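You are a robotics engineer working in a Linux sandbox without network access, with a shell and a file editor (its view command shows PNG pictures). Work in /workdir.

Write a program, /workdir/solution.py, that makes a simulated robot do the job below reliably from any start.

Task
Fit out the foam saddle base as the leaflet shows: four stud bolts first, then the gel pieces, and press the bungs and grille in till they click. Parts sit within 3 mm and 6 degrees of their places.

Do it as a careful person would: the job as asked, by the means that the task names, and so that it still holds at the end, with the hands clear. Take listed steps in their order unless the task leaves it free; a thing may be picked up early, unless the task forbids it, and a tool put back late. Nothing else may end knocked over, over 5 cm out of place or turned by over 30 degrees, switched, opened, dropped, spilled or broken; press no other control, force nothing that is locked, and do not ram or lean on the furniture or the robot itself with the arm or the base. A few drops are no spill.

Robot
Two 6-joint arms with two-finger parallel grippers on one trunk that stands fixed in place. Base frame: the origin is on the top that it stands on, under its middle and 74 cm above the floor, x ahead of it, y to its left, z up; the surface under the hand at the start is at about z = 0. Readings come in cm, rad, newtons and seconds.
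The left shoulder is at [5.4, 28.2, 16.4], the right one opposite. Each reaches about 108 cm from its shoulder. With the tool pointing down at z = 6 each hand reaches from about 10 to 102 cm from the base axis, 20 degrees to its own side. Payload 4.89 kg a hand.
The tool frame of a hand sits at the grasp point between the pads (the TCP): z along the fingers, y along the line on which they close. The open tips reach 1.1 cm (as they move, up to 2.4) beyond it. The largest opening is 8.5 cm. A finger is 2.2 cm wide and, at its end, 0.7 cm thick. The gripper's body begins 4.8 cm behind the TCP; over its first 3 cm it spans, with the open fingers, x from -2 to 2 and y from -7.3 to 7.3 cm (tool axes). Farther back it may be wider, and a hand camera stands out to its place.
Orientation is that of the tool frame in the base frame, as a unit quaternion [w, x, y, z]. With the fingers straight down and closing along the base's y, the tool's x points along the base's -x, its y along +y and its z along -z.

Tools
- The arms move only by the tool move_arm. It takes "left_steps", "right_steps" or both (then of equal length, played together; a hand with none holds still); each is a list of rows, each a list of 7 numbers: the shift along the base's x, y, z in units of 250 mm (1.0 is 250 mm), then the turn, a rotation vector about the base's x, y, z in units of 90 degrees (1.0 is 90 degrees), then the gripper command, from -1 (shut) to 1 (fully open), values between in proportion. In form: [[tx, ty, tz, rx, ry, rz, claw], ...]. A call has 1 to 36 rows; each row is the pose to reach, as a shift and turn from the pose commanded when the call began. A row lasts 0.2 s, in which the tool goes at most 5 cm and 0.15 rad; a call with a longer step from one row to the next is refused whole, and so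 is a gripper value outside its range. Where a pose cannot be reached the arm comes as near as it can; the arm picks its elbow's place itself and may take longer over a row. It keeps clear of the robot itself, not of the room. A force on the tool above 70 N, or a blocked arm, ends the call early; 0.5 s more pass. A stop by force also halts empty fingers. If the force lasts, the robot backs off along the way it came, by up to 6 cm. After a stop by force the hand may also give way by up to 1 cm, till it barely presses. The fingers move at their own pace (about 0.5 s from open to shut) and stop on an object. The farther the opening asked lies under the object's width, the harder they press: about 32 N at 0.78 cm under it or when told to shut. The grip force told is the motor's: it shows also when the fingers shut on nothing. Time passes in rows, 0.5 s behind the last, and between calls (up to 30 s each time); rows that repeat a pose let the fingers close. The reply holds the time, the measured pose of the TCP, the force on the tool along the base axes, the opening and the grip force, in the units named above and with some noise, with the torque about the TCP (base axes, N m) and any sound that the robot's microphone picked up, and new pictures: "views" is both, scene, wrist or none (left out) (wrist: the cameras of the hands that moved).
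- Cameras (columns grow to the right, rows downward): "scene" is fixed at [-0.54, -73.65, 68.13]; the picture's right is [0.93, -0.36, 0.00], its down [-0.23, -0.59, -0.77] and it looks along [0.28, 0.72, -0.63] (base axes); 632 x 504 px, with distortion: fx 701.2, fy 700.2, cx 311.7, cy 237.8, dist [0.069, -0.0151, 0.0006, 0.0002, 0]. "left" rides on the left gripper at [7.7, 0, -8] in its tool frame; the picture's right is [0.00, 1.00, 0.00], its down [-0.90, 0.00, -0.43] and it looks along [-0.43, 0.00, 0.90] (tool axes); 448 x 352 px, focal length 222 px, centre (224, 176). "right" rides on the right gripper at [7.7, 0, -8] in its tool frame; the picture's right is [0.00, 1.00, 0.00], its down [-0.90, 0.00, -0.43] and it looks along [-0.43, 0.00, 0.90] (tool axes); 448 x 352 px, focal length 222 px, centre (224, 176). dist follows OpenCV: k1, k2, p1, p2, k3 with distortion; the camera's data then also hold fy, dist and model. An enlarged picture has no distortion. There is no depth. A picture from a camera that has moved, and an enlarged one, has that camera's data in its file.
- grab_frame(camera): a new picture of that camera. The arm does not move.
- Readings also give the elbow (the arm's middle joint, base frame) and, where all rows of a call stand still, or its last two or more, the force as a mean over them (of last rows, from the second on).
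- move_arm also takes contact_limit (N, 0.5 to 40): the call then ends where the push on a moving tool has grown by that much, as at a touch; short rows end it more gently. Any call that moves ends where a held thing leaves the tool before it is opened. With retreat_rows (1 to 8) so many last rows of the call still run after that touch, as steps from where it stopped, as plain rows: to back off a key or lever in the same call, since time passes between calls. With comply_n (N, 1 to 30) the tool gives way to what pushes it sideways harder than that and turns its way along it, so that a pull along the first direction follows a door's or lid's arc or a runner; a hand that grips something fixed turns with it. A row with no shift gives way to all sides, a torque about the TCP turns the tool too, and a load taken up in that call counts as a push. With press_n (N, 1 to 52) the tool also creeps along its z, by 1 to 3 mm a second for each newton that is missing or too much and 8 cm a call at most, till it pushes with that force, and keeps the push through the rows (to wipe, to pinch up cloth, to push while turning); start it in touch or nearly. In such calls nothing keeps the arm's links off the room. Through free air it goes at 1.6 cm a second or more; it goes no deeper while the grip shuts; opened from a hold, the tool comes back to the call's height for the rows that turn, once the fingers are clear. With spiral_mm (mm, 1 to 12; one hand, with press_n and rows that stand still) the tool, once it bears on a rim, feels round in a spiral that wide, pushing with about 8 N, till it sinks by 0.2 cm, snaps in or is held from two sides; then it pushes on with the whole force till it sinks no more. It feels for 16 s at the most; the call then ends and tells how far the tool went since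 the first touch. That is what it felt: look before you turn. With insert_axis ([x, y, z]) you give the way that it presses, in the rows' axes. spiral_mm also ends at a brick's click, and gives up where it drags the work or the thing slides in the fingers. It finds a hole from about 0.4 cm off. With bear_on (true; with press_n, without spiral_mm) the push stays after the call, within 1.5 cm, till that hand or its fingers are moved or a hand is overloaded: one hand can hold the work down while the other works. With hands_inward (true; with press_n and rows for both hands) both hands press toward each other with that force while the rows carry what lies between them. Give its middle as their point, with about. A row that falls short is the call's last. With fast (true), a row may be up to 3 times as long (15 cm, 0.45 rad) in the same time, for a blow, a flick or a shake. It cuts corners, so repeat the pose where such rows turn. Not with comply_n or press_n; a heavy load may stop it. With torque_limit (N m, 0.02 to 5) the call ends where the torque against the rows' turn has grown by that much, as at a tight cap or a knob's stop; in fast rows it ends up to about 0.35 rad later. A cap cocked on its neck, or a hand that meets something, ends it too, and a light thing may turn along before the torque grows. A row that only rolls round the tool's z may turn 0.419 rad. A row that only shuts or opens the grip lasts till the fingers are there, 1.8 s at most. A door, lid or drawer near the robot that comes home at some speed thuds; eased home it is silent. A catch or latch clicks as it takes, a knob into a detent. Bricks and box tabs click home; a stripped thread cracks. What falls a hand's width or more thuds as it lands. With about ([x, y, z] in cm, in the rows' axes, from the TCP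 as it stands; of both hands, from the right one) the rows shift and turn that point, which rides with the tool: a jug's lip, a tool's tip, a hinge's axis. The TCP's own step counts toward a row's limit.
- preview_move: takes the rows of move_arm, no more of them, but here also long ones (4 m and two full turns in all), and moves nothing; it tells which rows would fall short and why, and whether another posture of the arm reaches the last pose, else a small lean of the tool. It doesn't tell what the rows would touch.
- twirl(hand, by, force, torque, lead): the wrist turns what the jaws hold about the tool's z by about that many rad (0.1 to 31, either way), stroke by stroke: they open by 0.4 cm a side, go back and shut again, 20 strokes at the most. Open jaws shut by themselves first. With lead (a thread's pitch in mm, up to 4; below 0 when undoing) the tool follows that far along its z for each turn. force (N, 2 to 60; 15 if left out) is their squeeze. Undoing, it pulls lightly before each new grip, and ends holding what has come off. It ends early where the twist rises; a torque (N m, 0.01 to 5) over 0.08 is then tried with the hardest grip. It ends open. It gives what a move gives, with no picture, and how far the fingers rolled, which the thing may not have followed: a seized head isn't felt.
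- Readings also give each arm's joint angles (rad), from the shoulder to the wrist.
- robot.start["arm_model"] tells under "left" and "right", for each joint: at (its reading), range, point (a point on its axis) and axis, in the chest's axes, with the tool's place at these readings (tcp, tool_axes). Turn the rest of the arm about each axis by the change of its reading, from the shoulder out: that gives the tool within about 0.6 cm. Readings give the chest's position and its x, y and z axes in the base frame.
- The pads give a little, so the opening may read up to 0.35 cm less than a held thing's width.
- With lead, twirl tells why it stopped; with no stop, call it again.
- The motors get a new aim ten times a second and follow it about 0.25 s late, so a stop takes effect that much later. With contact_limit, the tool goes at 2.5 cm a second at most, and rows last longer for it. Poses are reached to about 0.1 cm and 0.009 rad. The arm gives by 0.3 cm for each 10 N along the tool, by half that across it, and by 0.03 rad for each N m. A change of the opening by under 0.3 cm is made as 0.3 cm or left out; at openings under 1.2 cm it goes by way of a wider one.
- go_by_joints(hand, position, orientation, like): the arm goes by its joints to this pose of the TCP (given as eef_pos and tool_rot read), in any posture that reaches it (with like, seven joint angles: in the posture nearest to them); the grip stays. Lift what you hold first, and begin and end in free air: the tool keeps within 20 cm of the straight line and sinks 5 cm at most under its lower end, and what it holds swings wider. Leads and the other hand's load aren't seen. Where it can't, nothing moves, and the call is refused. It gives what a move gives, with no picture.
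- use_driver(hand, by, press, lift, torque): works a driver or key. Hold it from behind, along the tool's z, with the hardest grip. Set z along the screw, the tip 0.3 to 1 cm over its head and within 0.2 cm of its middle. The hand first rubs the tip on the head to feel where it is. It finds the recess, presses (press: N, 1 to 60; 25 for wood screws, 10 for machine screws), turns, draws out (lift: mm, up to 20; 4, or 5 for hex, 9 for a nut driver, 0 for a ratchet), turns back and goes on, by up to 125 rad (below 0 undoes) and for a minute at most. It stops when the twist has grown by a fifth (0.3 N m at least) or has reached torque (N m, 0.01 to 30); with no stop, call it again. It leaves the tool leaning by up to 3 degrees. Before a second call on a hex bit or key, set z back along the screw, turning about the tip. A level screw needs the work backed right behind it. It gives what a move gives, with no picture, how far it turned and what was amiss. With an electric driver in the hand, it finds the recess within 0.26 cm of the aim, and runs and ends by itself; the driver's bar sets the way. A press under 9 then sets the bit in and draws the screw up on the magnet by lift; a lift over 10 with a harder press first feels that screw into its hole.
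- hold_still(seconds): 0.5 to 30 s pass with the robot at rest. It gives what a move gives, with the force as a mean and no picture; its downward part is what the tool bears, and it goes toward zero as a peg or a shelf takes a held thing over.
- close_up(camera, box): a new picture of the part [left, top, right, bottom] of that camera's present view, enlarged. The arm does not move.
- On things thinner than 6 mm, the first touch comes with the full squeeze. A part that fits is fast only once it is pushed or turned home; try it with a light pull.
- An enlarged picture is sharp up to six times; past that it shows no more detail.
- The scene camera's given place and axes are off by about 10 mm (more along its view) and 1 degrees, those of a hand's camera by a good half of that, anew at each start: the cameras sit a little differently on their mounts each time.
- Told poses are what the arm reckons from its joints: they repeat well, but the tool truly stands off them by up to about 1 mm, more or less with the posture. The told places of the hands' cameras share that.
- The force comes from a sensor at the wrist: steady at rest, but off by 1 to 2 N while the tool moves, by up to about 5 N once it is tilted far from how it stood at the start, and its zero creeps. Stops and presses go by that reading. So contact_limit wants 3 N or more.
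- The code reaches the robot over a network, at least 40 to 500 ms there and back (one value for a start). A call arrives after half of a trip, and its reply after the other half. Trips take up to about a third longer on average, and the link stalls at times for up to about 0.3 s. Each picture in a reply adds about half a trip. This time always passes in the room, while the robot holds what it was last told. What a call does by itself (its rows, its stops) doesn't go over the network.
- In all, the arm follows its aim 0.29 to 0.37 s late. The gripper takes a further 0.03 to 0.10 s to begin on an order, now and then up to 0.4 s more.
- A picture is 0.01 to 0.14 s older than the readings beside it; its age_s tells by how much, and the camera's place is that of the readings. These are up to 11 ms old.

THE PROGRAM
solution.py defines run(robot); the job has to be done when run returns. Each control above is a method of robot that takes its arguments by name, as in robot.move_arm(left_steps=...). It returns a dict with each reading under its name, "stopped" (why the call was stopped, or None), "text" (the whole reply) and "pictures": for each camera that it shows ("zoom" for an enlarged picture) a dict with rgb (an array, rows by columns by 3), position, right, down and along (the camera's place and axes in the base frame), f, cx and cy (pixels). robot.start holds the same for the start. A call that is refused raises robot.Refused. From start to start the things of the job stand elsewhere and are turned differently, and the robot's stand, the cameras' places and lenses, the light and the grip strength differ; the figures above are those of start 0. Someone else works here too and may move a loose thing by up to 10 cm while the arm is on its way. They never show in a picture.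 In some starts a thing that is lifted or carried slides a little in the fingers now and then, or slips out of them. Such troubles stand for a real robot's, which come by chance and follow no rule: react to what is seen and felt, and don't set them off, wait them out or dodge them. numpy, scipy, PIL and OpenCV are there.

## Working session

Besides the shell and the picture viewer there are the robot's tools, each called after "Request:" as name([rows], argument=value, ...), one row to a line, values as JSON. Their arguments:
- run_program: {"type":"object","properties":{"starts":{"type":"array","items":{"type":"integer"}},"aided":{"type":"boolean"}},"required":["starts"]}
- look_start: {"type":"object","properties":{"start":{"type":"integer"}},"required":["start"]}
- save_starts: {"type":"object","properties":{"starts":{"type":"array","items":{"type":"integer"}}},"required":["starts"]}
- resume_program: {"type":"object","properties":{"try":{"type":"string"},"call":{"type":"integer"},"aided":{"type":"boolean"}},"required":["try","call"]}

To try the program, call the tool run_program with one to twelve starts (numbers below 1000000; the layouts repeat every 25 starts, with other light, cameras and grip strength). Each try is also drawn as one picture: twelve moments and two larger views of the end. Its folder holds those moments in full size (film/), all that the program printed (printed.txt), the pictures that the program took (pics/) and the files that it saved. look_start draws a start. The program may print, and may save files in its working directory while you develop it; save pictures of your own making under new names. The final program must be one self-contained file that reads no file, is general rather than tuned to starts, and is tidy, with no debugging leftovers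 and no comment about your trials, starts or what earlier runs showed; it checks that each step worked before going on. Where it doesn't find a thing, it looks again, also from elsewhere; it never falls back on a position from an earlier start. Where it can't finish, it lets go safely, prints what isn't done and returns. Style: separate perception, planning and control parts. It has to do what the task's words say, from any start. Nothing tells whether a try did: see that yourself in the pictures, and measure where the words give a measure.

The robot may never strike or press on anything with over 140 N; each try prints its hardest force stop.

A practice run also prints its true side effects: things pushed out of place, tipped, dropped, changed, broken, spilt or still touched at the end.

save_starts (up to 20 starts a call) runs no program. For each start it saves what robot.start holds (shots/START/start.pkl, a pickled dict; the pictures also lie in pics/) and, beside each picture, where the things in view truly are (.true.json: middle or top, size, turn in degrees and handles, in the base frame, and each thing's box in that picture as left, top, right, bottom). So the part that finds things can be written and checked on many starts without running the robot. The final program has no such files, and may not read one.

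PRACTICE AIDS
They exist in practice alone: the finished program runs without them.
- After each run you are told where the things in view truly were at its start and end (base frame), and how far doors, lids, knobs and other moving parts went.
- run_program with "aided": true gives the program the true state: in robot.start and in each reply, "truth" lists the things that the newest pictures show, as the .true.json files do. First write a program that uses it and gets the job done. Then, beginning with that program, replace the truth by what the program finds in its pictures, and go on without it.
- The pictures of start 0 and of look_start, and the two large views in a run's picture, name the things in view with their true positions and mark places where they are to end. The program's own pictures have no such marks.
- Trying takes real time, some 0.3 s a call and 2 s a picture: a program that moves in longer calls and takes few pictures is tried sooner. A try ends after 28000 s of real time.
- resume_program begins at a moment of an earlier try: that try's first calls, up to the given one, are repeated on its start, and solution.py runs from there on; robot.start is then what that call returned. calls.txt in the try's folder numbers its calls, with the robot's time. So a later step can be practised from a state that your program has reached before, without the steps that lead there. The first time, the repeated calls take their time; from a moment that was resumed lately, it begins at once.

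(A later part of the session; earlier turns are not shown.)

View /workdir/runs/002_start1/pics/000_scene.png

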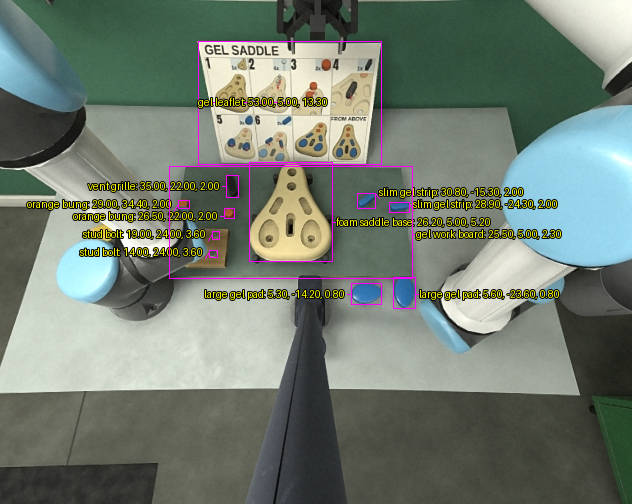

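```bash
cd /workdir; mkdir -p dev view; cat > dev/survey.py <<'E'
import pickle,json,numpy as np,cv2
ims=[]
for s in range(25):
    d=pickle.load(open(f'shots/{s}/start.pkl','rb'))
    p=d['pictures']
    print('==',s,{k:(v['rgb'].shape,v['f']) for k,v in p.items()},p['scene']['position'],p['scene']['along'],d['left_eef_pos'],d['right_eef_pos'],d['chest position'], d['arm_model']['left']['point'][0],d['arm_model']['right']['point'][0])
    T={}
    for c in p:
        for t in json.load(open(f'shots/{s}/pics/000_{c}.true.json'))['things']:
            T[(t['name'],tuple(t.get('centre',t.get('top',[]))))]=t
    for k,t in sorted(T.items()):
        print('   ',k,t.get('yaw'),t.get('tilt'),t.get('size'))
    im=p['scene']['rgb'][:,:,::-1].copy()
    im=cv2.resize(im,(632,504))
    cv2.putText(im,str(s),(10,30),0,1,(0,0,255),2)
    ims.append(im)
ims+= [ims[0]*0]*2
for k in range(3):
    a=ims[k*9:k*9+9]
    cv2.imwrite(f'view/scenes{k}.png',np.vstack([np.hstack(a[i*3:i*3+3]) for i in range(3)]))
E
python3 dev/survey.py
```

```text
== 0 {'scene': ((504, 632, 3), 701.2), 'right': ((352, 448, 3), 222.1), 'left': ((352, 448, 3), 222.1)} [ -0.54 -73.65  68.13] [ 0.2784  0.722  -0.6334] [54.92, 26.5, 29.31] [54.37, -13.76, 30.6] [-0.01, 0.01, 16.4] [6.0, 42.0, 0.0] [6.0, -42.0, 0.0]
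    ('foam saddle base', (36.2, 0.0, 5.2)) -90.0 0 [20.9, 27.1, 4.7]
    ('gel leaflet', (63.0, 0.0, 13.3)) -90.0 0 [42.0, 19.3, 26.5]
    ('gel work board', (35.5, 0.0, 2.3)) -90.0 0 [62.0, 32.0, 4.6]
    ('large gel pad', (20.2, -18.3, 2.0)) 19.0 0 [5.0, 7.6, 1.6]
    ('large gel pad', (33.0, -33.8, 1.4)) -41.0 12 [5.0, 7.6, 1.6]
    ('orange bung', (34.1, 21.5, 2.0)) -148.0 0 [2.4, 2.4, 1.6]
    ('orange bung', (36.5, 17.0, 2.0)) -90.0 0 [2.4, 2.4, 1.6]
    ('slim gel strip', (36.8, -24.6, 2.0)) 178.0 0 [1.9, 5.3, 1.6]
    ('slim gel strip', (44.8, -14.9, 2.0)) 158.0 0 [1.9, 5.3, 1.6]
    ('stud bolt', (24.2, 14.9, 3.6)) -42.0 0 [1.8, 1.8, 4.7]
    ('stud bolt', (29.0, 19.0, 3.6)) -90.0 0 [1.8, 1.8, 4.7]
    ('stud bolt', (29.0, 24.0, 3.6)) -90.0 0 [1.8, 1.8, 4.7]
    ('vent grille', (45.0, 17.0, 2.0)) -75.0 0 [2.1, 6.5, 1.6]
    ('yellow cloth', (37.6, 48.2, 1.8)) None None None
== 1 {'scene': ((504, 632, 3), 326.7), 'right': ((352, 448, 3), 222.1), 'left': ((352, 448, 3), 222.1)} [-1.008e+01 -3.000e-02  8.226e+01] [ 0.3398 -0.0021 -0.9405] [57.54, 56.4, 35.9] [47.47, -1.14, 34.88] [-0.01, -0.0, 16.39] [6.0, 42.0, 0.0] [6.0, -42.0, 0.0]
    ('foam saddle base', (26.2, 5.0, 5.2)) -90.0 0 [20.9, 27.1, 4.7]
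    ('gel leaflet', (53.0, 5.0, 13.3)) -90.0 0 [42.0, 19.3, 26.5]
    ('gel work board', (25.5, 5.0, 2.3)) -90.0 0 [62.0, 32.0, 4.6]
    ('large gel pad', (5.3, -14.2, 0.8)) -174.0 0 [5.0, 7.6, 1.6]
    ('large gel pad', (5.6, -23.6, 0.8)) 84.0 0 [5.0, 7.6, 1.6]
    ('orange bung', (26.5, 22.0, 2.0)) -90.0 0 [2.4, 2.4, 1.6]
    ('orange bung', (29.0, 34.4, 2.0)) -115.0 0 [2.4, 2.4, 1.6]
    ('slim gel strip', (28.9, -24.3, 2.0)) -170.0 0 [1.9, 5.3, 1.6]
    ('slim gel strip', (30.8, -15.3, 2.0)) -141.0 0 [1.9, 5.3, 1.6]
    ('stud bolt', (14.0, 24.0, 3.6)) -90.0 0 [1.8, 1.8, 4.7]
    ('stud bolt', (19.0, 24.0, 3.6)) -90.0 0 [1.8, 1.8, 4.7]
    ('vent grille', (35.0, 22.0, 2.0)) -75.0 0 [2.1, 6.5, 1.6]
== 2 {'scene': ((504, 632, 3), 533.8), 'right': ((352, 448, 3), 222.1), 'left': ((352, 448, 3), 222.1)} [  6.29   6.97 105.5 ] [ 0.21    0.0277 -0.9773] [49.06, 38.09, 29.04] [55.78, -6.21, 33.5] [0.01, -0.0, 16.39] [6.0, 42.0, 0.0] [6.0, -42.0, 0.0]
    ('foam saddle base', (31.2, 5.0, 5.2)) -90.0 0 [20.9, 27.1, 4.7]
    ('gel leaflet', (57.9, 3.6, 13.3)) -90.0 0 [42.0, 19.3, 26.5]
    ('gel work board', (30.5, 5.0, 2.3)) -90.0 0 [62.0, 32.0, 4.6]
    ('large gel pad', (15.0, -23.8, 2.0)) -13.0 0 [5.0, 7.6, 1.6]
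    ('large gel pad', (20.5, -12.0, 2.0)) -70.0 0 [5.0, 7.6, 1.6]
    ('orange bung', (31.5, 22.0, 2.0)) -90.0 0 [2.4, 2.4, 1.6]
    ('orange bung', (37.9, 32.3, 2.0)) -32.0 0 [2.4, 2.4, 1.6]
    ('slim gel strip', (31.7, -27.3, 1.6)) -165.0 20 [1.9, 5.3, 1.6]
    ('slim gel strip', (41.8, -14.5, 2.0)) -85.0 0 [1.9, 5.3, 1.6]
    ('stud bolt', (17.4, 20.3, 3.6)) -24.0 0 [1.8, 1.8, 4.7]
    ('stud bolt', (24.0, 29.0, 3.6)) -90.0 0 [1.8, 1.8, 4.7]
    ('stud bolt', (25.2, 21.0, 3.6)) -79.0 0 [1.8, 1.8, 4.7]
    ('vent grille', (40.0, 22.0, 2.0)) -75.0 0 [2.1, 6.5, 1.6]
    ('yellow cloth', (32.6, 53.2, 1.8)) None None None
== 3 {'scene': ((504, 632, 3), 701.2), 'right': ((352, 448, 3), 222.1), 'left': ((352, 448, 3), 222.1)} [ -5.49 103.31  86.12] [ 0.305  -0.7436 -0.5951] [57.11, 35.31, 31.58] [46.77, -8.27, 34.03] [-0.01, -0.01, 16.41] [6.0, 42.0, 0.0] [6.0, -42.0, 0.0]
    ('foam saddle base', (36.2, 0.0, 5.2)) -90.0 0 [20.9, 27.1, 4.7]
    ('gel leaflet', (63.5, 4.6, 13.3)) -90.0 0 [42.0, 19.3, 26.5]
    ('gel work board', (35.5, 0.0, 2.3)) -90.0 0 [62.0, 32.0, 4.6]
    ('large gel pad', (27.3, -33.6, 1.4)) 61.0 13 [5.0, 7.6, 1.6]
    ('orange bung', (37.3, 16.0, 2.0)) -118.0 0 [2.4, 2.4, 1.6]
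    ('orange bung', (38.5, 32.7, 0.8)) 78.0 0 [2.4, 2.4, 1.6]
    ('slim gel strip', (37.0, -22.0, 2.0)) -102.0 0 [1.9, 5.3, 1.6]
    ('slim gel strip', (40.9, -16.2, 2.0)) 26.0 0 [1.9, 5.3, 1.6]
    ('stud bolt', (18.9, 24.2, 2.4)) 89.0 0 [1.8, 1.8, 4.7]
    ('stud bolt', (20.8, 19.0, 3.6)) -113.0 0 [1.8, 1.8, 4.7]
    ('stud bolt', (29.0, 24.0, 3.6)) -90.0 0 [1.8, 1.8, 4.7]
    ('stud bolt', (29.1, 15.2, 3.6)) 140.0 0 [1.8, 1.8, 4.7]
    ('vent grille', (43.5, 17.0, 2.0)) 16.0 0 [2.1, 6.5, 1.6]
    ('yellow cloth', (37.6, 48.2, 1.8)) None None None
== 4 {'scene': ((504, 632, 3), 507.3), 'right': ((352, 448, 3), 222.1), 'left': ((352, 448, 3), 222.1)} [ 10.63  16.95 101.07] [ 0.2759 -0.1482 -0.9497] [47.72, 29.5, 33.06] [52.61, -19.44, 36.86] [0.01, 0.0, 16.4] [6.0, 42.0, 0.0] [6.0, -42.0, 0.0]
    ('foam saddle base', (36.2, 0.0, 5.2)) -90.0 0 [20.9, 27.1, 4.7]
    ('gel leaflet', (63.0, 0.0, 13.3)) -90.0 0 [42.0, 19.3, 26.5]
    ('gel work board', (35.5, 0.0, 2.3)) -90.0 0 [62.0, 32.0, 4.6]
    ('large gel pad', (18.9, -30.1, 1.9)) -109.0 18 [5.0, 7.6, 1.6]
    ('large gel pad', (22.8, -15.5, 2.0)) 67.0 0 [5.0, 7.6, 1.6]
    ('orange bung', (36.5, 17.0, 2.0)) -90.0 0 [2.4, 2.4, 1.6]
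    ('orange bung', (39.9, 24.9, 2.0)) 117.0 0 [2.4, 2.4, 1.6]
    ('slim gel strip', (36.7, -26.1, 2.0)) 27.0 0 [1.9, 5.3, 1.6]
    ('slim gel strip', (44.2, -19.7, 2.0)) -91.0 0 [1.9, 5.3, 1.6]
    ('stud bolt', (19.9, 21.6, 3.6)) -121.0 0 [1.8, 1.8, 4.7]
    ('stud bolt', (24.0, 19.0, 3.6)) -90.0 0 [1.8, 1.8, 4.7]
    ('stud bolt', (29.0, 24.0, 3.6)) -90.0 0 [1.8, 1.8, 4.7]
    ('stud bolt', (29.6, 16.1, 3.6)) -104.0 0 [1.8, 1.8, 4.7]
    ('vent grille', (47.3, 17.0, 2.0)) -79.0 0 [2.1, 6.5, 1.6]
    ('yellow cloth', (37.6, 48.2, 1.8)) None None None
== 5 {'scene': ((504, 632, 3), 504.5), 'right': ((352, 448, 3), 222.1), 'left': ((352, 448, 3), 222.1)} [ -1.33  16.14 102.95] [ 0.3182 -0.226  -0.9207] [51.49, 22.3, 38.69] [50.39, -24.61, 37.44] [-0.01, -0.01, 16.39] [6.0, 42.0, 0.0] [6.0, -42.0, 0.0]
    ('foam saddle base', (31.2, -5.0, 5.2)) -90.0 0 [20.9, 27.1, 4.7]
    ('gel leaflet', (58.0, -5.0, 13.3)) -90.0 0 [42.0, 19.3, 26.5]
    ('large gel pad', (10.5, -27.8, 0.8)) 168.0 0 [5.0, 7.6, 1.6]
    ('large gel pad', (30.6, -37.9, 1.5)) 137.0 15 [5.0, 7.6, 1.6]
    ('orange bung', (31.5, 12.0, 2.0)) -90.0 0 [2.4, 2.4, 1.6]
    ('orange bung', (34.7, 22.6, 2.0)) 108.0 0 [2.4, 2.4, 1.6]
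    ('slim gel strip', (32.0, -27.0, 2.0)) -102.0 0 [1.9, 5.3, 1.6]
    ('slim gel strip', (43.5, -21.0, 2.0)) 137.0 0 [1.9, 5.3, 1.6]
    ('stud bolt', (12.9, 19.1, 2.4)) -123.0 0 [1.8, 1.8, 4.7]
    ('stud bolt', (19.6, 8.8, 3.6)) -5.0 0 [1.8, 1.8, 4.7]
    ('stud bolt', (24.0, 14.0, 3.6)) -90.0 0 [1.8, 1.8, 4.7]
    ('stud bolt', (24.0, 19.0, 3.6)) -90.0 0 [1.8, 1.8, 4.7]
    ('vent grille', (40.0, 12.0, 2.0)) -75.0 0 [2.1, 6.5, 1.6]
== 6 {'scene': ((504, 632, 3), 539.3), 'right': ((352, 448, 3), 222.1), 'left': ((352, 448, 3), 222.1)} [  2.55  -0.72 105.44] [ 0.3098 -0.0047 -0.9508] [60.61, 26.25, 32.01] [58.02, -20.58, 36.36] [-0.0, 0.01, 16.39] [6.0, 42.0, 0.0] [6.0, -42.0, 0.0]
    ('foam saddle base', (36.2, -5.0, 5.2)) -90.0 0 [20.9, 27.1, 4.7]
    ('gel leaflet', (63.2, -6.6, 13.3)) -90.0 0 [42.0, 19.3, 26.5]
    ('large gel pad', (22.0, -21.3, 2.0)) -78.0 0 [5.0, 7.6, 1.6]
    ('large gel pad', (22.7, -31.7, 2.0)) -157.0 0 [5.0, 7.6, 1.6]
    ('orange bung', (36.5, 12.0, 2.0)) -90.0 0 [2.4, 2.4, 1.6]
    ('orange bung', (39.7, 22.1, 2.0)) -22.0 0 [2.4, 2.4, 1.6]
    ('slim gel strip', (37.0, -27.0, 2.0)) -102.0 0 [1.9, 5.3, 1.6]
    ('slim gel strip', (44.2, -24.3, 2.0)) 163.0 0 [1.9, 5.3, 1.6]
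    ('stud bolt', (23.8, 10.0, 3.6)) -3.0 0 [1.8, 1.8, 4.7]
    ('stud bolt', (24.0, 19.0, 3.6)) -90.0 0 [1.8, 1.8, 4.7]
    ('stud bolt', (29.0, 14.0, 3.6)) -90.0 0 [1.8, 1.8, 4.7]
    ('stud bolt', (29.0, 19.0, 3.6)) -90.0 0 [1.8, 1.8, 4.7]
    ('vent grille', (45.0, 12.0, 2.0)) -75.0 0 [2.1, 6.5, 1.6]
    ('yellow cloth', (37.6, 43.2, 1.8)) None None None
== 7 {'scene': ((504, 632, 3), 552.7), 'right': ((352, 448, 3), 222.1), 'left': ((352, 448, 3), 222.1)} [  0.7  -17.6  112.34] [ 0.3085  0.313  -0.8983] [62.07, 41.91, 31.44] [54.9, -11.64, 34.8] [0.01, -0.0, 16.4] [6.0, 42.0, 0.0] [6.0, -42.0, 0.0]
    ('foam saddle base', (31.2, 0.0, 5.2)) -90.0 0 [20.9, 27.1, 4.7]
    ('gel leaflet', (58.0, 1.5, 13.3)) -91.0 0 [42.0, 19.3, 26.5]
    ('gel work board', (30.5, 0.0, 2.3)) -90.0 0 [62.0, 32.0, 4.6]
    ('large gel pad', (12.0, -10.4, 0.8)) -177.0 0 [5.0, 7.6, 1.6]
    ('large gel pad', (26.1, -35.0, 0.8)) -155.0 0 [5.0, 7.6, 1.6]
    ('orange bung', (31.5, 17.0, 2.0)) -90.0 0 [2.4, 2.4, 1.6]
    ('orange bung', (31.5, 26.9, 2.0)) -76.0 0 [2.4, 2.4, 1.6]
    ('slim gel strip', (32.0, -22.0, 2.0)) -102.0 0 [1.9, 5.3, 1.6]
    ('slim gel strip', (42.3, -19.2, 2.0)) 27.0 0 [1.9, 5.3, 1.6]
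    ('stud bolt', (10.1, 24.9, 2.4)) -10.0 0 [1.8, 1.8, 4.7]
    ('stud bolt', (19.0, 19.0, 3.6)) -90.0 0 [1.8, 1.8, 4.7]
    ('stud bolt', (24.0, 19.0, 3.6)) -90.0 0 [1.8, 1.8, 4.7]
    ('stud bolt', (24.0, 24.0, 3.6)) -90.0 0 [1.8, 1.8, 4.7]
    ('vent grille', (40.0, 17.0, 2.0)) -75.0 0 [2.1, 6.5, 1.6]
    ('yellow cloth', (32.6, 48.2, 1.8)) None None None
== 8 {'scene': ((504, 632, 3), 598.5), 'right': ((352, 448, 3), 222.1), 'left': ((352, 448, 3), 222.1)} [-6.74  0.23 98.42] [ 0.3791  0.0122 -0.9253] [48.49, 28.26, 34.68] [54.09, -14.85, 28.78] [-0.0, -0.01, 16.4] [6.0, 42.0, 0.0] [6.0, -42.0, 0.0]
    ('foam saddle base', (36.2, 0.0, 5.2)) -90.0 0 [20.9, 27.1, 4.7]
    ('gel leaflet', (63.2, 5.2, 13.3)) -91.0 0 [42.0, 19.3, 26.5]
    ('gel work board', (35.5, 0.0, 2.3)) -90.0 0 [62.0, 32.0, 4.6]
    ('large gel pad', (15.9, -11.2, 1.4)) 107.0 10 [5.0, 7.6, 1.6]
    ('large gel pad', (20.5, -28.2, 2.0)) 9.0 0 [5.0, 7.6, 1.6]
    ('orange bung', (36.5, 17.0, 2.0)) -90.0 0 [2.4, 2.4, 1.6]
    ('orange bung', (41.7, 27.1, 2.0)) 57.0 0 [2.4, 2.4, 1.6]
    ('slim gel strip', (37.9, -25.5, 2.0)) -121.0 0 [1.9, 5.3, 1.6]
    ('slim gel strip', (46.2, -18.7, 2.0)) 176.0 0 [1.9, 5.3, 1.6]
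    ('stud bolt', (14.9, 24.5, 2.4)) -135.0 0 [1.8, 1.8, 4.7]
    ('stud bolt', (21.1, 22.4, 3.6)) -170.0 0 [1.8, 1.8, 4.7]
    ('stud bolt', (29.0, 19.0, 3.6)) -90.0 0 [1.8, 1.8, 4.7]
    ('stud bolt', (29.0, 24.0, 3.6)) -90.0 0 [1.8, 1.8, 4.7]
    ('vent grille', (44.4, 14.5, 2.0)) 108.0 0 [2.1, 6.5, 1.6]
    ('yellow cloth', (37.6, 48.2, 1.8)) None None None
== 9 {'scene': ((504, 632, 3), 660.3), 'right': ((352, 448, 3), 222.1), 'left': ((352, 448, 3), 222.1)} [ -1.34 -76.28  65.8 ] [ 0.3055  0.7385 -0.6011] [53.07, 30.45, 33.12] [52.41, -20.06, 38.04] [-0.0, -0.01, 16.4] [6.0, 42.0, 0.0] [6.0, -42.0, 0.0]
    ('foam saddle base', (36.2, 0.0, 5.2)) -90.0 0 [20.9, 27.1, 4.7]
    ('gel leaflet', (63.0, 0.0, 13.3)) -90.0 0 [42.0, 19.3, 26.5]
    ('large gel pad', (20.0, -16.4, 2.0)) 45.0 0 [5.0, 7.6, 1.6]
    ('large gel pad', (26.3, -35.1, 0.8)) -165.0 0 [5.0, 7.6, 1.6]
    ('orange bung', (36.5, 17.0, 2.0)) -90.0 0 [2.4, 2.4, 1.6]
    ('orange bung', (37.8, 24.8, 2.0)) -139.0 0 [2.4, 2.4, 1.6]
    ('slim gel strip', (37.9, -32.3, 1.5)) -44.0 23 [1.9, 5.3, 1.6]
    ('slim gel strip', (46.2, -15.0, 2.0)) -147.0 0 [1.9, 5.3, 1.6]
    ('stud bolt', (19.2, 24.8, 2.4)) 171.0 0 [1.8, 1.8, 4.7]
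    ('stud bolt', (24.5, 15.0, 3.6)) -134.0 0 [1.8, 1.8, 4.7]
    ('stud bolt', (29.0, 24.0, 3.6)) -90.0 0 [1.8, 1.8, 4.7]
    ('stud bolt', (30.9, 14.9, 3.6)) -33.0 0 [1.8, 1.8, 4.7]
    ('vent grille', (46.5, 14.3, 2.0)) 92.0 0 [2.1, 6.5, 1.6]
    ('yellow cloth', (37.6, 48.2, 1.8)) None None None
== 10 {'scene': ((504, 632, 3), 658.7), 'right': ((352, 448, 3), 222.1), 'left': ((352, 448, 3), 222.1)} [  8.4  -77.34  67.14] [ 0.2944  0.773  -0.562 ] [58.14, 35.22, 30.15] [53.96, -15.3, 35.25] [-0.0, 0.0, 16.39] [6.0, 42.0, 0.0] [6.0, -42.0, 0.0]
    ('foam saddle base', (36.2, 0.0, 5.2)) -90.0 0 [20.9, 27.1, 4.7]
    ('gel leaflet', (64.0, -4.2, 13.3)) -90.0 0 [42.0, 19.3, 26.5]
    ('gel work board', (35.5, 0.0, 2.3)) -90.0 0 [62.0, 32.0, 4.6]
    ('large gel pad', (17.5, -21.8, 1.5)) -141.0 14 [5.0, 7.6, 1.6]
    ('large gel pad', (35.4, -30.2, 2.0)) 28.0 0 [5.0, 7.6, 1.6]
    ('orange bung', (34.5, 26.3, 2.0)) 4.0 0 [2.4, 2.4, 1.6]
    ('orange bung', (36.5, 17.0, 2.0)) -90.0 0 [2.4, 2.4, 1.6]
    ('slim gel strip', (37.0, -22.0, 2.0)) -102.0 0 [1.9, 5.3, 1.6]
    ('slim gel strip', (44.2, -18.5, 2.0)) -59.0 0 [1.9, 5.3, 1.6]
    ('stud bolt', (16.2, 22.8, 2.4)) 149.0 0 [1.8, 1.8, 4.7]
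    ('stud bolt', (18.5, 9.5, 2.4)) 2.0 0 [1.8, 1.8, 4.7]
    ('stud bolt', (29.0, 19.0, 3.6)) -90.0 0 [1.8, 1.8, 4.7]
    ('stud bolt', (29.0, 24.0, 3.6)) -90.0 0 [1.8, 1.8, 4.7]
    ('vent grille', (43.2, 15.6, 2.0)) -108.0 0 [2.1, 6.5, 1.6]
    ('yellow cloth', (37.6, 48.2, 1.8)) None None None
== 11 {'scene': ((504, 632, 3), 529.6), 'right': ((352, 448, 3), 222.1), 'left': ((352, 448, 3), 222.1)} [ 8.02 70.95 72.29] [ 0.3025 -0.6401 -0.7063] [64.2, 32.98, 29.72] [54.86, -11.73, 32.28] [-0.0, 0.0, 16.4] [6.0, 42.0, 0.0] [6.0, -42.0, 0.0]
    ('foam saddle base', (36.2, 0.0, 5.2)) -90.0 0 [20.9, 27.1, 4.7]
    ('gel leaflet', (63.0, 0.0, 13.3)) -90.0 0 [42.0, 19.3, 26.5]
    ('gel work board', (35.5, 0.0, 2.3)) -90.0 0 [62.0, 32.0, 4.6]
    ('large gel pad', (25.5, -17.0, 2.0)) -70.0 0 [5.0, 7.6, 1.6]
    ('large gel pad', (34.4, -30.5, 2.0)) 98.0 0 [5.0, 7.6, 1.6]
    ('orange bung', (36.5, 17.0, 2.0)) -90.0 0 [2.4, 2.4, 1.6]
    ('orange bung', (41.6, 27.6, 2.0)) -44.0 0 [2.4, 2.4, 1.6]
    ('slim gel strip', (37.0, -22.0, 2.0)) -102.0 0 [1.9, 5.3, 1.6]
    ('slim gel strip', (48.3, -15.7, 2.0)) -107.0 0 [1.9, 5.3, 1.6]
    ('stud bolt', (24.0, 19.0, 3.6)) -90.0 0 [1.8, 1.8, 4.7]
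    ('stud bolt', (24.0, 24.0, 3.6)) -90.0 0 [1.8, 1.8, 4.7]
    ('stud bolt', (29.0, 19.0, 3.6)) -90.0 0 [1.8, 1.8, 4.7]
    ('stud bolt', (29.0, 24.0, 3.6)) -90.0 0 [1.8, 1.8, 4.7]
    ('vent grille', (45.0, 17.0, 2.0)) -75.0 0 [2.1, 6.5, 1.6]
    ('yellow cloth', (37.6, 48.2, 1.8)) None None None
== 12 {'scene': ((504, 632, 3), 604.1), 'right': ((352, 448, 3), 222.1), 'left': ((352, 448, 3), 222.1)} [ 6.32 82.01 67.78] [ 0.2902 -0.721  -0.6293] [48.55, 47.1, 31.01] [38.75, 2.57, 36.7] [0.01, 0.02, 16.4] [6.0, 42.0, 0.0] [6.0, -42.0, 0.0]
    ('foam saddle base', (36.2, 10.0, 5.2)) -90.0 0 [20.9, 27.1, 4.7]
    ('gel leaflet', (63.0, 10.0, 13.3)) -90.0 0 [42.0, 19.3, 26.5]
    ('gel work board', (35.5, 10.0, 2.3)) -90.0 0 [62.0, 32.0, 4.6]
    ('large gel pad', (18.7, -6.3, 1.8)) 129.0 19 [5.0, 7.6, 1.6]
    ('large gel pad', (29.6, -20.1, 2.0)) 97.0 0 [5.0, 7.6, 1.6]
    ('orange bung', (36.5, 27.0, 2.0)) -90.0 0 [2.4, 2.4, 1.6]
    ('orange bung', (43.2, 37.2, 2.0)) 157.0 0 [2.4, 2.4, 1.6]
    ('slim gel strip', (38.9, -19.7, 2.0)) 47.0 0 [1.9, 5.3, 1.6]
    ('slim gel strip', (46.0, -8.9, 2.0)) -89.0 0 [1.9, 5.3, 1.6]
    ('stud bolt', (20.1, 35.2, 3.6)) 17.0 0 [1.8, 1.8, 4.7]
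    ('stud bolt', (24.0, 29.0, 3.6)) -90.0 0 [1.8, 1.8, 4.7]
    ('stud bolt', (29.0, 29.0, 3.6)) -90.0 0 [1.8, 1.8, 4.7]
    ('stud bolt', (29.0, 34.0, 3.6)) -90.0 0 [1.8, 1.8, 4.7]
    ('vent grille', (45.0, 27.0, 2.0)) -75.0 0 [2.1, 6.5, 1.6]
    ('yellow cloth', (37.6, 58.2, 1.8)) None None None
== 13 {'scene': ((504, 632, 3), 599.9), 'right': ((352, 448, 3), 222.1), 'left': ((352, 448, 3), 222.1)} [ -6.72 -35.99  99.3 ] [ 0.3803  0.5038 -0.7756] [63.77, 47.15, 31.69] [46.28, -10.72, 38.24] [-0.01, -0.0, 16.4] [6.0, 42.0, 0.0] [6.0, -42.0, 0.0]
    ('foam saddle base', (36.2, 0.0, 5.2)) -90.0 0 [20.9, 27.1, 4.7]
    ('gel leaflet', (63.3, 11.4, 13.3)) -91.0 0 [42.0, 19.3, 26.5]
    ('gel work board', (35.5, 0.0, 2.3)) -90.0 0 [62.0, 32.0, 4.6]
    ('large gel pad', (25.5, -17.0, 2.0)) -70.0 0 [5.0, 7.6, 1.6]
    ('large gel pad', (29.3, -31.7, 1.8)) -78.0 24 [5.0, 7.6, 1.6]
    ('orange bung', (36.5, 17.0, 2.0)) -90.0 0 [2.4, 2.4, 1.6]
    ('orange bung', (47.8, 27.5, 2.0)) 97.0 0 [2.4, 2.4, 1.6]
    ('slim gel strip', (37.0, -22.0, 2.0)) -102.0 0 [1.9, 5.3, 1.6]
    ('slim gel strip', (42.1, -16.2, 2.0)) -156.0 0 [1.9, 5.3, 1.6]
    ('stud bolt', (19.2, 23.5, 1.4)) -95.0 105 [1.8, 1.8, 4.7]
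    ('stud bolt', (24.0, 19.0, 3.6)) -90.0 0 [1.8, 1.8, 4.7]
    ('stud bolt', (29.0, 19.0, 3.6)) -90.0 0 [1.8, 1.8, 4.7]
    ('stud bolt', (29.0, 24.0, 3.6)) -90.0 0 [1.8, 1.8, 4.7]
    ('vent grille', (40.9, 18.5, 2.0)) -173.0 0 [2.1, 6.5, 1.6]
    ('yellow cloth', (37.6, 48.2, 1.8)) None None None
== 14 {'scene': ((504, 632, 3), 584.8), 'right': ((352, 448, 3), 222.1), 'left': ((352, 448, 3), 222.1)} [ 6.27 85.72 63.63] [ 0.3192 -0.7937 -0.5179] [49.94, 48.0, 34.12] [55.38, -8.83, 30.8] [0.0, 0.01, 16.38] [6.0, 42.0, 0.0] [6.0, -42.0, 0.0]
    ('foam saddle base', (36.2, 5.0, 5.2)) -90.0 0 [20.9, 27.1, 4.7]
    ('gel leaflet', (63.1, 8.1, 13.3)) -90.0 0 [42.0, 19.3, 26.5]
    ('gel work board', (35.5, 5.0, 2.3)) -90.0 0 [62.0, 32.0, 4.6]
    ('large gel pad', (26.6, -25.5, 2.0)) 4.0 0 [5.0, 7.6, 1.6]
    ('orange bung', (41.4, 22.4, 2.0)) 139.0 0 [2.4, 2.4, 1.6]
    ('orange bung', (42.0, 34.2, 2.0)) 55.0 0 [2.4, 2.4, 1.6]
    ('slim gel strip', (36.4, -18.6, 2.0)) -172.0 0 [1.9, 5.3, 1.6]
    ('slim gel strip', (47.7, -14.5, 2.0)) -19.0 0 [1.9, 5.3, 1.6]
    ('stud bolt', (19.7, 30.0, 3.6)) 161.0 0 [1.8, 1.8, 4.7]
    ('stud bolt', (24.7, 18.8, 3.6)) -62.0 0 [1.8, 1.8, 4.7]
    ('stud bolt', (29.0, 24.0, 3.6)) -90.0 0 [1.8, 1.8, 4.7]
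    ('stud bolt', (29.0, 29.0, 3.6)) -90.0 0 [1.8, 1.8, 4.7]
    ('vent grille', (47.7, 21.5, 2.0)) -96.0 0 [2.1, 6.5, 1.6]
    ('yellow cloth', (37.6, 53.2, 1.8)) None None None
== 15 {'scene': ((504, 632, 3), 701.2), 'right': ((352, 448, 3), 222.1), 'left': ((352, 448, 3), 222.1)} [ -5.46 -92.92  87.29] [ 0.2603  0.7288 -0.6333] [49.85, 25.74, 35.54] [54.35, -13.82, 30.38] [-0.01, -0.0, 16.39] [6.0, 42.0, 0.0] [6.0, -42.0, 0.0]
    ('foam saddle base', (36.2, 0.0, 5.2)) -90.0 0 [20.9, 27.1, 4.7]
    ('gel leaflet', (63.9, -3.7, 13.3)) -90.0 0 [42.0, 19.3, 26.5]
    ('gel work board', (35.5, 0.0, 2.3)) -90.0 0 [62.0, 32.0, 4.6]
    ('large gel pad', (14.4, -16.9, 0.8)) 82.0 0 [5.0, 7.6, 1.6]
    ('large gel pad', (28.1, -26.8, 2.0)) 78.0 0 [5.0, 7.6, 1.6]
    ('orange bung', (34.5, 23.0, 2.0)) -3.0 0 [2.4, 2.4, 1.6]
    ('orange bung', (38.8, 16.9, 2.0)) 167.0 0 [2.4, 2.4, 1.6]
    ('slim gel strip', (37.0, -22.0, 2.0)) -102.0 0 [1.9, 5.3, 1.6]
    ('slim gel strip', (46.8, -18.2, 2.0)) 54.0 0 [1.9, 5.3, 1.6]
    ('stud bolt', (24.0, 19.0, 3.6)) -90.0 0 [1.8, 1.8, 4.7]
    ('stud bolt', (29.0, 19.0, 3.6)) -90.0 0 [1.8, 1.8, 4.7]
    ('stud bolt', (29.0, 24.0, 3.6)) -90.0 0 [1.8, 1.8, 4.7]
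    ('vent grille', (45.0, 17.0, 2.0)) -75.0 0 [2.1, 6.5, 1.6]
    ('yellow cloth', (37.6, 48.2, 1.8)) None None None
== 16 {'scene': ((504, 632, 3), 672.9), 'right': ((352, 448, 3), 222.1), 'left': ((352, 448, 3), 222.1)} [  0.62 -67.31  68.44] [ 0.4014  0.6398 -0.6554] [55.52, 35.02, 28.68] [52.9, -18.69, 38.11] [-0.01, -0.01, 16.39] [6.0, 42.0, 0.0] [6.0, -42.0, 0.0]
    ('foam saddle base', (36.2, 0.0, 5.2)) -90.0 0 [20.9, 27.1, 4.7]
    ('gel leaflet', (63.0, 1.5, 13.3)) -90.0 0 [42.0, 19.3, 26.5]
    ('large gel pad', (16.7, -29.1, 1.5)) 88.0 11 [5.0, 7.6, 1.6]
    ('large gel pad', (21.9, -17.0, 2.0)) 7.0 0 [5.0, 7.6, 1.6]
    ('orange bung', (33.6, 21.7, 2.0)) -65.0 0 [2.4, 2.4, 1.6]
    ('orange bung', (36.5, 17.0, 2.0)) -90.0 0 [2.4, 2.4, 1.6]
    ('slim gel strip', (37.0, -22.0, 2.0)) -102.0 0 [1.9, 5.3, 1.6]
    ('slim gel strip', (46.4, -14.7, 2.0)) 135.0 0 [1.9, 5.3, 1.6]
    ('stud bolt', (24.0, 19.0, 3.6)) -90.0 0 [1.8, 1.8, 4.7]
    ('stud bolt', (29.0, 19.0, 3.6)) -90.0 0 [1.8, 1.8, 4.7]
    ('stud bolt', (29.0, 24.0, 3.6)) -90.0 0 [1.8, 1.8, 4.7]
    ('vent grille', (47.5, 13.7, 2.0)) -97.0 0 [2.1, 6.5, 1.6]
    ('yellow cloth', (37.6, 48.2, 1.8)) None None None
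== 17 {'scene': ((504, 632, 3), 569.8), 'right': ((352, 448, 3), 222.1), 'left': ((352, 448, 3), 222.1)} [  6.57  -1.32 110.29] [ 0.2537  0.0636 -0.9652] [49.29, 40.91, 36.94] [54.42, -13.59, 28.39] [0.0, 0.01, 16.41] [6.0, 42.0, 0.0] [6.0, -42.0, 0.0]
    ('foam saddle base', (36.2, 0.0, 5.2)) -90.0 0 [20.9, 27.1, 4.7]
    ('gel leaflet', (63.0, 0.0, 13.3)) -90.0 0 [42.0, 19.3, 26.5]
    ('gel work board', (35.5, 0.0, 2.3)) -90.0 0 [62.0, 32.0, 4.6]
    ('large gel pad', (16.7, -9.3, 1.4)) -56.0 11 [5.0, 7.6, 1.6]
    ('large gel pad', (25.6, -30.3, 2.0)) -29.0 0 [5.0, 7.6, 1.6]
    ('orange bung', (36.5, 17.0, 2.0)) -90.0 0 [2.4, 2.4, 1.6]
    ('orange bung', (38.7, 23.8, 2.0)) -161.0 0 [2.4, 2.4, 1.6]
    ('slim gel strip', (37.0, -33.6, 1.0)) -70.0 90 [1.9, 5.3, 1.6]
    ('slim gel strip', (38.0, -16.6, 2.0)) -170.0 0 [1.9, 5.3, 1.6]
    ('stud bolt', (20.1, 21.4, 3.6)) -33.0 0 [1.8, 1.8, 4.7]
    ('stud bolt', (29.0, 24.0, 3.6)) -90.0 0 [1.8, 1.8, 4.7]
    ('stud bolt', (29.3, 15.5, 3.6)) 164.0 0 [1.8, 1.8, 4.7]
    ('vent grille', (45.0, 17.0, 2.0)) -75.0 0 [2.1, 6.5, 1.6]
    ('yellow cloth', (37.6, 48.2, 1.8)) None None None
== 18 {'scene': ((504, 632, 3), 523.9), 'right': ((352, 448, 3), 222.1), 'left': ((352, 448, 3), 222.1)} [  0.44  -4.41 104.95] [ 0.2997  0.0259 -0.9537] [49.72, 26.0, 38.52] [57.77, -23.36, 36.32] [-0.01, 0.0, 16.39] [6.0, 42.0, 0.0] [6.0, -42.0, 0.0]
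    ('gel leaflet', (58.0, 1.2, 13.3)) -90.0 0 [42.0, 19.3, 26.5]
    ('large gel pad', (10.2, -29.2, 0.8)) -169.0 0 [5.0, 7.6, 1.6]
    ('large gel pad', (23.8, -23.6, 2.0)) -169.0 0 [5.0, 7.6, 1.6]
    ('orange bung', (31.5, 12.0, 2.0)) -90.0 0 [2.4, 2.4, 1.6]
    ('orange bung', (34.1, 22.2, 2.0)) -65.0 0 [2.4, 2.4, 1.6]
    ('slim gel strip', (31.0, -37.8, 1.5)) -17.0 17 [1.9, 5.3, 1.6]
    ('slim gel strip', (35.3, -20.1, 2.0)) 151.0 0 [1.9, 5.3, 1.6]
    ('stud bolt', (16.2, 20.5, 3.6)) -26.0 0 [1.8, 1.8, 4.7]
    ('stud bolt', (19.0, 14.0, 3.6)) -90.0 0 [1.8, 1.8, 4.7]
    ('stud bolt', (24.0, 14.0, 3.6)) -90.0 0 [1.8, 1.8, 4.7]
    ('stud bolt', (24.0, 19.0, 3.6)) -90.0 0 [1.8, 1.8, 4.7]
    ('vent grille', (44.0, 10.4, 2.0)) -160.0 0 [2.1, 6.5, 1.6]
    ('yellow cloth', (32.6, 43.2, 1.8)) None None None
== 19 {'scene': ((504, 632, 3), 535.3), 'right': ((352, 448, 3), 222.1), 'left': ((352, 448, 3), 222.1)} [  2.01 -25.77 103.82] [ 0.2579  0.3533 -0.8992] [53.57, 34.83, 29.62] [46.57, -9.28, 38.86] [-0.01, -0.01, 16.4] [6.0, 42.0, 0.0] [6.0, -42.0, 0.0]
    ('foam saddle base', (36.2, 0.0, 5.2)) -90.0 0 [20.9, 27.1, 4.7]
    ('gel leaflet', (63.1, -0.4, 13.3)) -89.0 0 [42.0, 19.3, 26.5]
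    ('gel work board', (35.5, 0.0, 2.3)) -90.0 0 [62.0, 32.0, 4.6]
    ('large gel pad', (16.7, -11.9, 1.5)) -69.0 11 [5.0, 7.6, 1.6]
    ('large gel pad', (22.3, -28.1, 2.0)) -154.0 0 [5.0, 7.6, 1.6]
    ('orange bung', (38.4, 14.0, 2.0)) -66.0 0 [2.4, 2.4, 1.6]
    ('orange bung', (39.0, 24.5, 2.0)) -36.0 0 [2.4, 2.4, 1.6]
    ('slim gel strip', (37.9, -28.0, 2.0)) 125.0 0 [1.9, 5.3, 1.6]
    ('slim gel strip', (40.9, -14.7, 2.0)) 3.0 0 [1.9, 5.3, 1.6]
    ('stud bolt', (16.8, 25.8, 2.4)) 46.0 0 [1.8, 1.8, 4.7]
    ('stud bolt', (17.6, 15.0, 2.4)) 68.0 0 [1.8, 1.8, 4.7]
    ('stud bolt', (29.0, 19.0, 3.6)) -90.0 0 [1.8, 1.8, 4.7]
    ('stud bolt', (29.0, 24.0, 3.6)) -90.0 0 [1.8, 1.8, 4.7]
    ('vent grille', (47.2, 15.7, 2.0)) 43.0 0 [2.1, 6.5, 1.6]
    ('yellow cloth', (37.6, 48.2, 1.8)) None None None
== 20 {'scene': ((504, 632, 3), 701.2), 'right': ((352, 448, 3), 222.1), 'left': ((352, 448, 3), 222.1)} [-17.25 100.88  84.38] [ 0.4255 -0.7126 -0.5578] [55.31, 38.13, 32.36] [46.52, -9.67, 35.34] [-0.01, -0.01, 16.4] [6.0, 42.0, 0.0] [6.0, -42.0, 0.0]
    ('foam saddle base', (36.2, 0.0, 5.2)) -90.0 0 [20.9, 27.1, 4.7]
    ('gel leaflet', (63.0, 1.1, 13.3)) -91.0 0 [42.0, 19.3, 26.5]
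    ('gel work board', (35.5, 0.0, 2.3)) -90.0 0 [62.0, 32.0, 4.6]
    ('large gel pad', (14.3, -11.1, 0.8)) -165.0 0 [5.0, 7.6, 1.6]
    ('large gel pad', (20.5, -29.2, 2.0)) 36.0 0 [5.0, 7.6, 1.6]
    ('orange bung', (36.5, 17.0, 2.0)) -90.0 0 [2.4, 2.4, 1.6]
    ('orange bung', (39.7, 22.1, 2.0)) -4.0 0 [2.4, 2.4, 1.6]
    ('slim gel strip', (38.3, -25.8, 2.0)) 42.0 0 [1.9, 5.3, 1.6]
    ('slim gel strip', (38.3, -18.2, 2.0)) 31.0 0 [1.9, 5.3, 1.6]
    ('stud bolt', (24.0, 19.0, 3.6)) -90.0 0 [1.8, 1.8, 4.7]
    ('stud bolt', (24.0, 24.0, 3.6)) -90.0 0 [1.8, 1.8, 4.7]
    ('stud bolt', (29.0, 24.0, 3.6)) -90.0 0 [1.8, 1.8, 4.7]
    ('stud bolt', (30.2, 14.2, 3.6)) -97.0 0 [1.8, 1.8, 4.7]
    ('vent grille', (45.6, 15.4, 2.0)) 63.0 0 [2.1, 6.5, 1.6]
    ('yellow cloth', (37.6, 48.2, 1.8)) None None None
== 21 {'scene': ((504, 632, 3), 701.2), 'right': ((352, 448, 3), 222.1), 'left': ((352, 448, 3), 222.1)} [ 13.31 -71.4   74.11] [ 0.2371  0.6417 -0.7294] [59.59, 38.95, 29.51] [59.47, -11.46, 29.06] [-0.01, 0.0, 16.39] [6.0, 42.0, 0.0] [6.0, -42.0, 0.0]
    ('foam saddle base', (36.2, 0.0, 5.2)) -90.0 0 [20.9, 27.1, 4.7]
    ('gel leaflet', (63.4, -1.6, 13.3)) -89.0 0 [42.0, 19.3, 26.5]
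    ('gel work board', (35.5, 0.0, 2.3)) -90.0 0 [62.0, 32.0, 4.6]
    ('large gel pad', (15.4, -6.9, 0.8)) 66.0 0 [5.0, 7.6, 1.6]
    ('large gel pad', (21.8, -30.8, 2.0)) -50.0 0 [5.0, 7.6, 1.6]
    ('orange bung', (36.5, 17.0, 2.0)) -90.0 0 [2.4, 2.4, 1.6]
    ('orange bung', (42.7, 27.9, 2.0)) 59.0 0 [2.4, 2.4, 1.6]
    ('slim gel strip', (38.5, -26.7, 2.0)) 36.0 0 [1.9, 5.3, 1.6]
    ('slim gel strip', (41.9, -14.3, 2.0)) -102.0 0 [1.9, 5.3, 1.6]
    ('stud bolt', (16.7, 21.9, 2.4)) 60.0 0 [1.8, 1.8, 4.7]
    ('stud bolt', (24.0, 19.0, 3.6)) -90.0 0 [1.8, 1.8, 4.7]
    ('stud bolt', (29.0, 19.0, 3.6)) -90.0 0 [1.8, 1.8, 4.7]
    ('stud bolt', (29.0, 24.0, 3.6)) -90.0 0 [1.8, 1.8, 4.7]
    ('vent grille', (41.4, 15.7, 2.0)) -172.0 0 [2.1, 6.5, 1.6]
    ('yellow cloth', (37.6, 48.2, 1.8)) None None None
== 22 {'scene': ((504, 632, 3), 621.7), 'right': ((352, 448, 3), 222.1), 'left': ((352, 448, 3), 222.1)} [  4.13   7.11 110.74] [ 0.2708  0.0423 -0.9617] [51.81, 51.08, 31.97] [55.69, -6.92, 36.76] [-0.0, 0.01, 16.41] [6.0, 42.0, 0.0] [6.0, -42.0, 0.0]
    ('foam saddle base', (36.2, 5.0, 5.2)) -90.0 0 [20.9, 27.1, 4.7]
    ('gel leaflet', (63.2, 3.9, 13.3)) -91.0 0 [42.0, 19.3, 26.5]
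    ('gel work board', (35.5, 5.0, 2.3)) -90.0 0 [62.0, 32.0, 4.6]
    ('large gel pad', (15.4, -13.2, 0.8)) 132.0 0 [5.0, 7.6, 1.6]
    ('large gel pad', (25.2, -28.5, 1.4)) 137.0 13 [5.0, 7.6, 1.6]
    ('orange bung', (34.4, 30.8, 2.0)) -161.0 0 [2.4, 2.4, 1.6]
    ('orange bung', (38.5, 21.2, 2.0)) -122.0 0 [2.4, 2.4, 1.6]
    ('slim gel strip', (37.2, -21.8, 2.0)) 151.0 0 [1.9, 5.3, 1.6]
    ('slim gel strip', (41.2, -13.0, 2.0)) -86.0 0 [1.9, 5.3, 1.6]
    ('stud bolt', (24.6, 20.2, 3.6)) 117.0 0 [1.8, 1.8, 4.7]
    ('stud bolt', (29.0, 24.0, 3.6)) -90.0 0 [1.8, 1.8, 4.7]
    ('stud bolt', (29.0, 29.0, 3.6)) -90.0 0 [1.8, 1.8, 4.7]
    ('vent grille', (45.0, 22.0, 2.0)) -75.0 0 [2.1, 6.5, 1.6]
    ('yellow cloth', (37.6, 53.2, 1.8)) None None None
== 23 {'scene': ((504, 632, 3), 701.2), 'right': ((352, 448, 3), 222.1), 'left': ((352, 448, 3), 222.1)} [ 11.03 -69.13  67.5 ] [ 0.2447  0.702  -0.6688] [47.81, 29.34, 29.3] [55.07, -10.63, 30.56] [0.0, -0.0, 16.4] [6.0, 42.0, 0.0] [6.0, -42.0, 0.0]
    ('foam saddle base', (31.2, 0.0, 5.2)) -90.0 0 [20.9, 27.1, 4.7]
    ('gel leaflet', (58.7, -0.7, 13.3)) -89.0 0 [42.0, 19.3, 26.5]
    ('gel work board', (30.5, 0.0, 2.3)) -90.0 0 [62.0, 32.0, 4.6]
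    ('large gel pad', (14.2, -18.1, 2.0)) 99.0 19 [5.0, 7.6, 1.6]
    ('large gel pad', (24.2, -27.3, 2.0)) -3.0 0 [5.0, 7.6, 1.6]
    ('orange bung', (31.5, 17.0, 2.0)) -90.0 0 [2.4, 2.4, 1.6]
    ('orange bung', (38.9, 27.5, 2.0)) 28.0 0 [2.4, 2.4, 1.6]
    ('slim gel strip', (32.1, -27.3, 2.0)) 75.0 0 [1.9, 5.3, 1.6]
    ('slim gel strip', (34.6, -16.1, 2.0)) -20.0 0 [1.9, 5.3, 1.6]
    ('stud bolt', (12.1, 21.0, 0.6)) 93.0 81 [1.8, 1.8, 4.7]
    ('stud bolt', (15.7, 17.5, 3.6)) -4.0 0 [1.8, 1.8, 4.7]
    ('stud bolt', (23.7, 16.1, 3.6)) 91.0 0 [1.8, 1.8, 4.7]
    ('stud bolt', (24.0, 24.0, 3.6)) -90.0 0 [1.8, 1.8, 4.7]
    ('vent grille', (40.0, 17.0, 2.0)) -75.0 0 [2.1, 6.5, 1.6]
    ('yellow cloth', (32.6, 48.2, 1.8)) None None None
== 24 {'scene': ((504, 632, 3), 701.2), 'right': ((352, 448, 3), 222.1), 'left': ((352, 448, 3), 222.1)} [  7.44 -78.    68.5 ] [ 0.2632  0.7397 -0.6194] [56.02, 26.57, 30.11] [50.83, -23.84, 32.61] [-0.0, -0.0, 16.41] [6.0, 42.0, 0.0] [6.0, -42.0, 0.0]
    ('foam saddle base', (36.2, -5.0, 5.2)) -90.0 0 [20.9, 27.1, 4.7]
    ('gel leaflet', (63.7, -3.9, 13.3)) -90.0 0 [42.0, 19.3, 26.5]
    ('gel work board', (35.5, -5.0, 2.3)) -90.0 0 [62.0, 32.0, 4.6]
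    ('large gel pad', (25.5, -22.0, 2.0)) -70.0 0 [5.0, 7.6, 1.6]
    ('large gel pad', (28.1, -31.6, 2.0)) -167.0 0 [5.0, 7.6, 1.6]
    ('orange bung', (38.3, 9.0, 2.0)) -5.0 0 [2.4, 2.4, 1.6]
    ('orange bung', (45.5, 23.9, 2.0)) -137.0 0 [2.4, 2.4, 1.6]
    ('slim gel strip', (37.8, -34.6, 2.0)) -173.0 0 [1.9, 5.3, 1.6]
    ('slim gel strip', (44.8, -19.7, 2.0)) -75.0 0 [1.9, 5.3, 1.6]
    ('stud bolt', (20.0, 12.7, 3.6)) 131.0 0 [1.8, 1.8, 4.7]
    ('stud bolt', (20.3, 21.0, 3.6)) -136.0 0 [1.8, 1.8, 4.7]
    ('stud bolt', (29.0, 14.0, 3.6)) -90.0 0 [1.8, 1.8, 4.7]
    ('stud bolt', (29.0, 19.0, 3.6)) -90.0 0 [1.8, 1.8, 4.7]
    ('vent grille', (45.0, 12.0, 2.0)) -75.0 0 [2.1, 6.5, 1.6]
    ('yellow cloth', (37.6, 43.2, 1.8)) None None None
```

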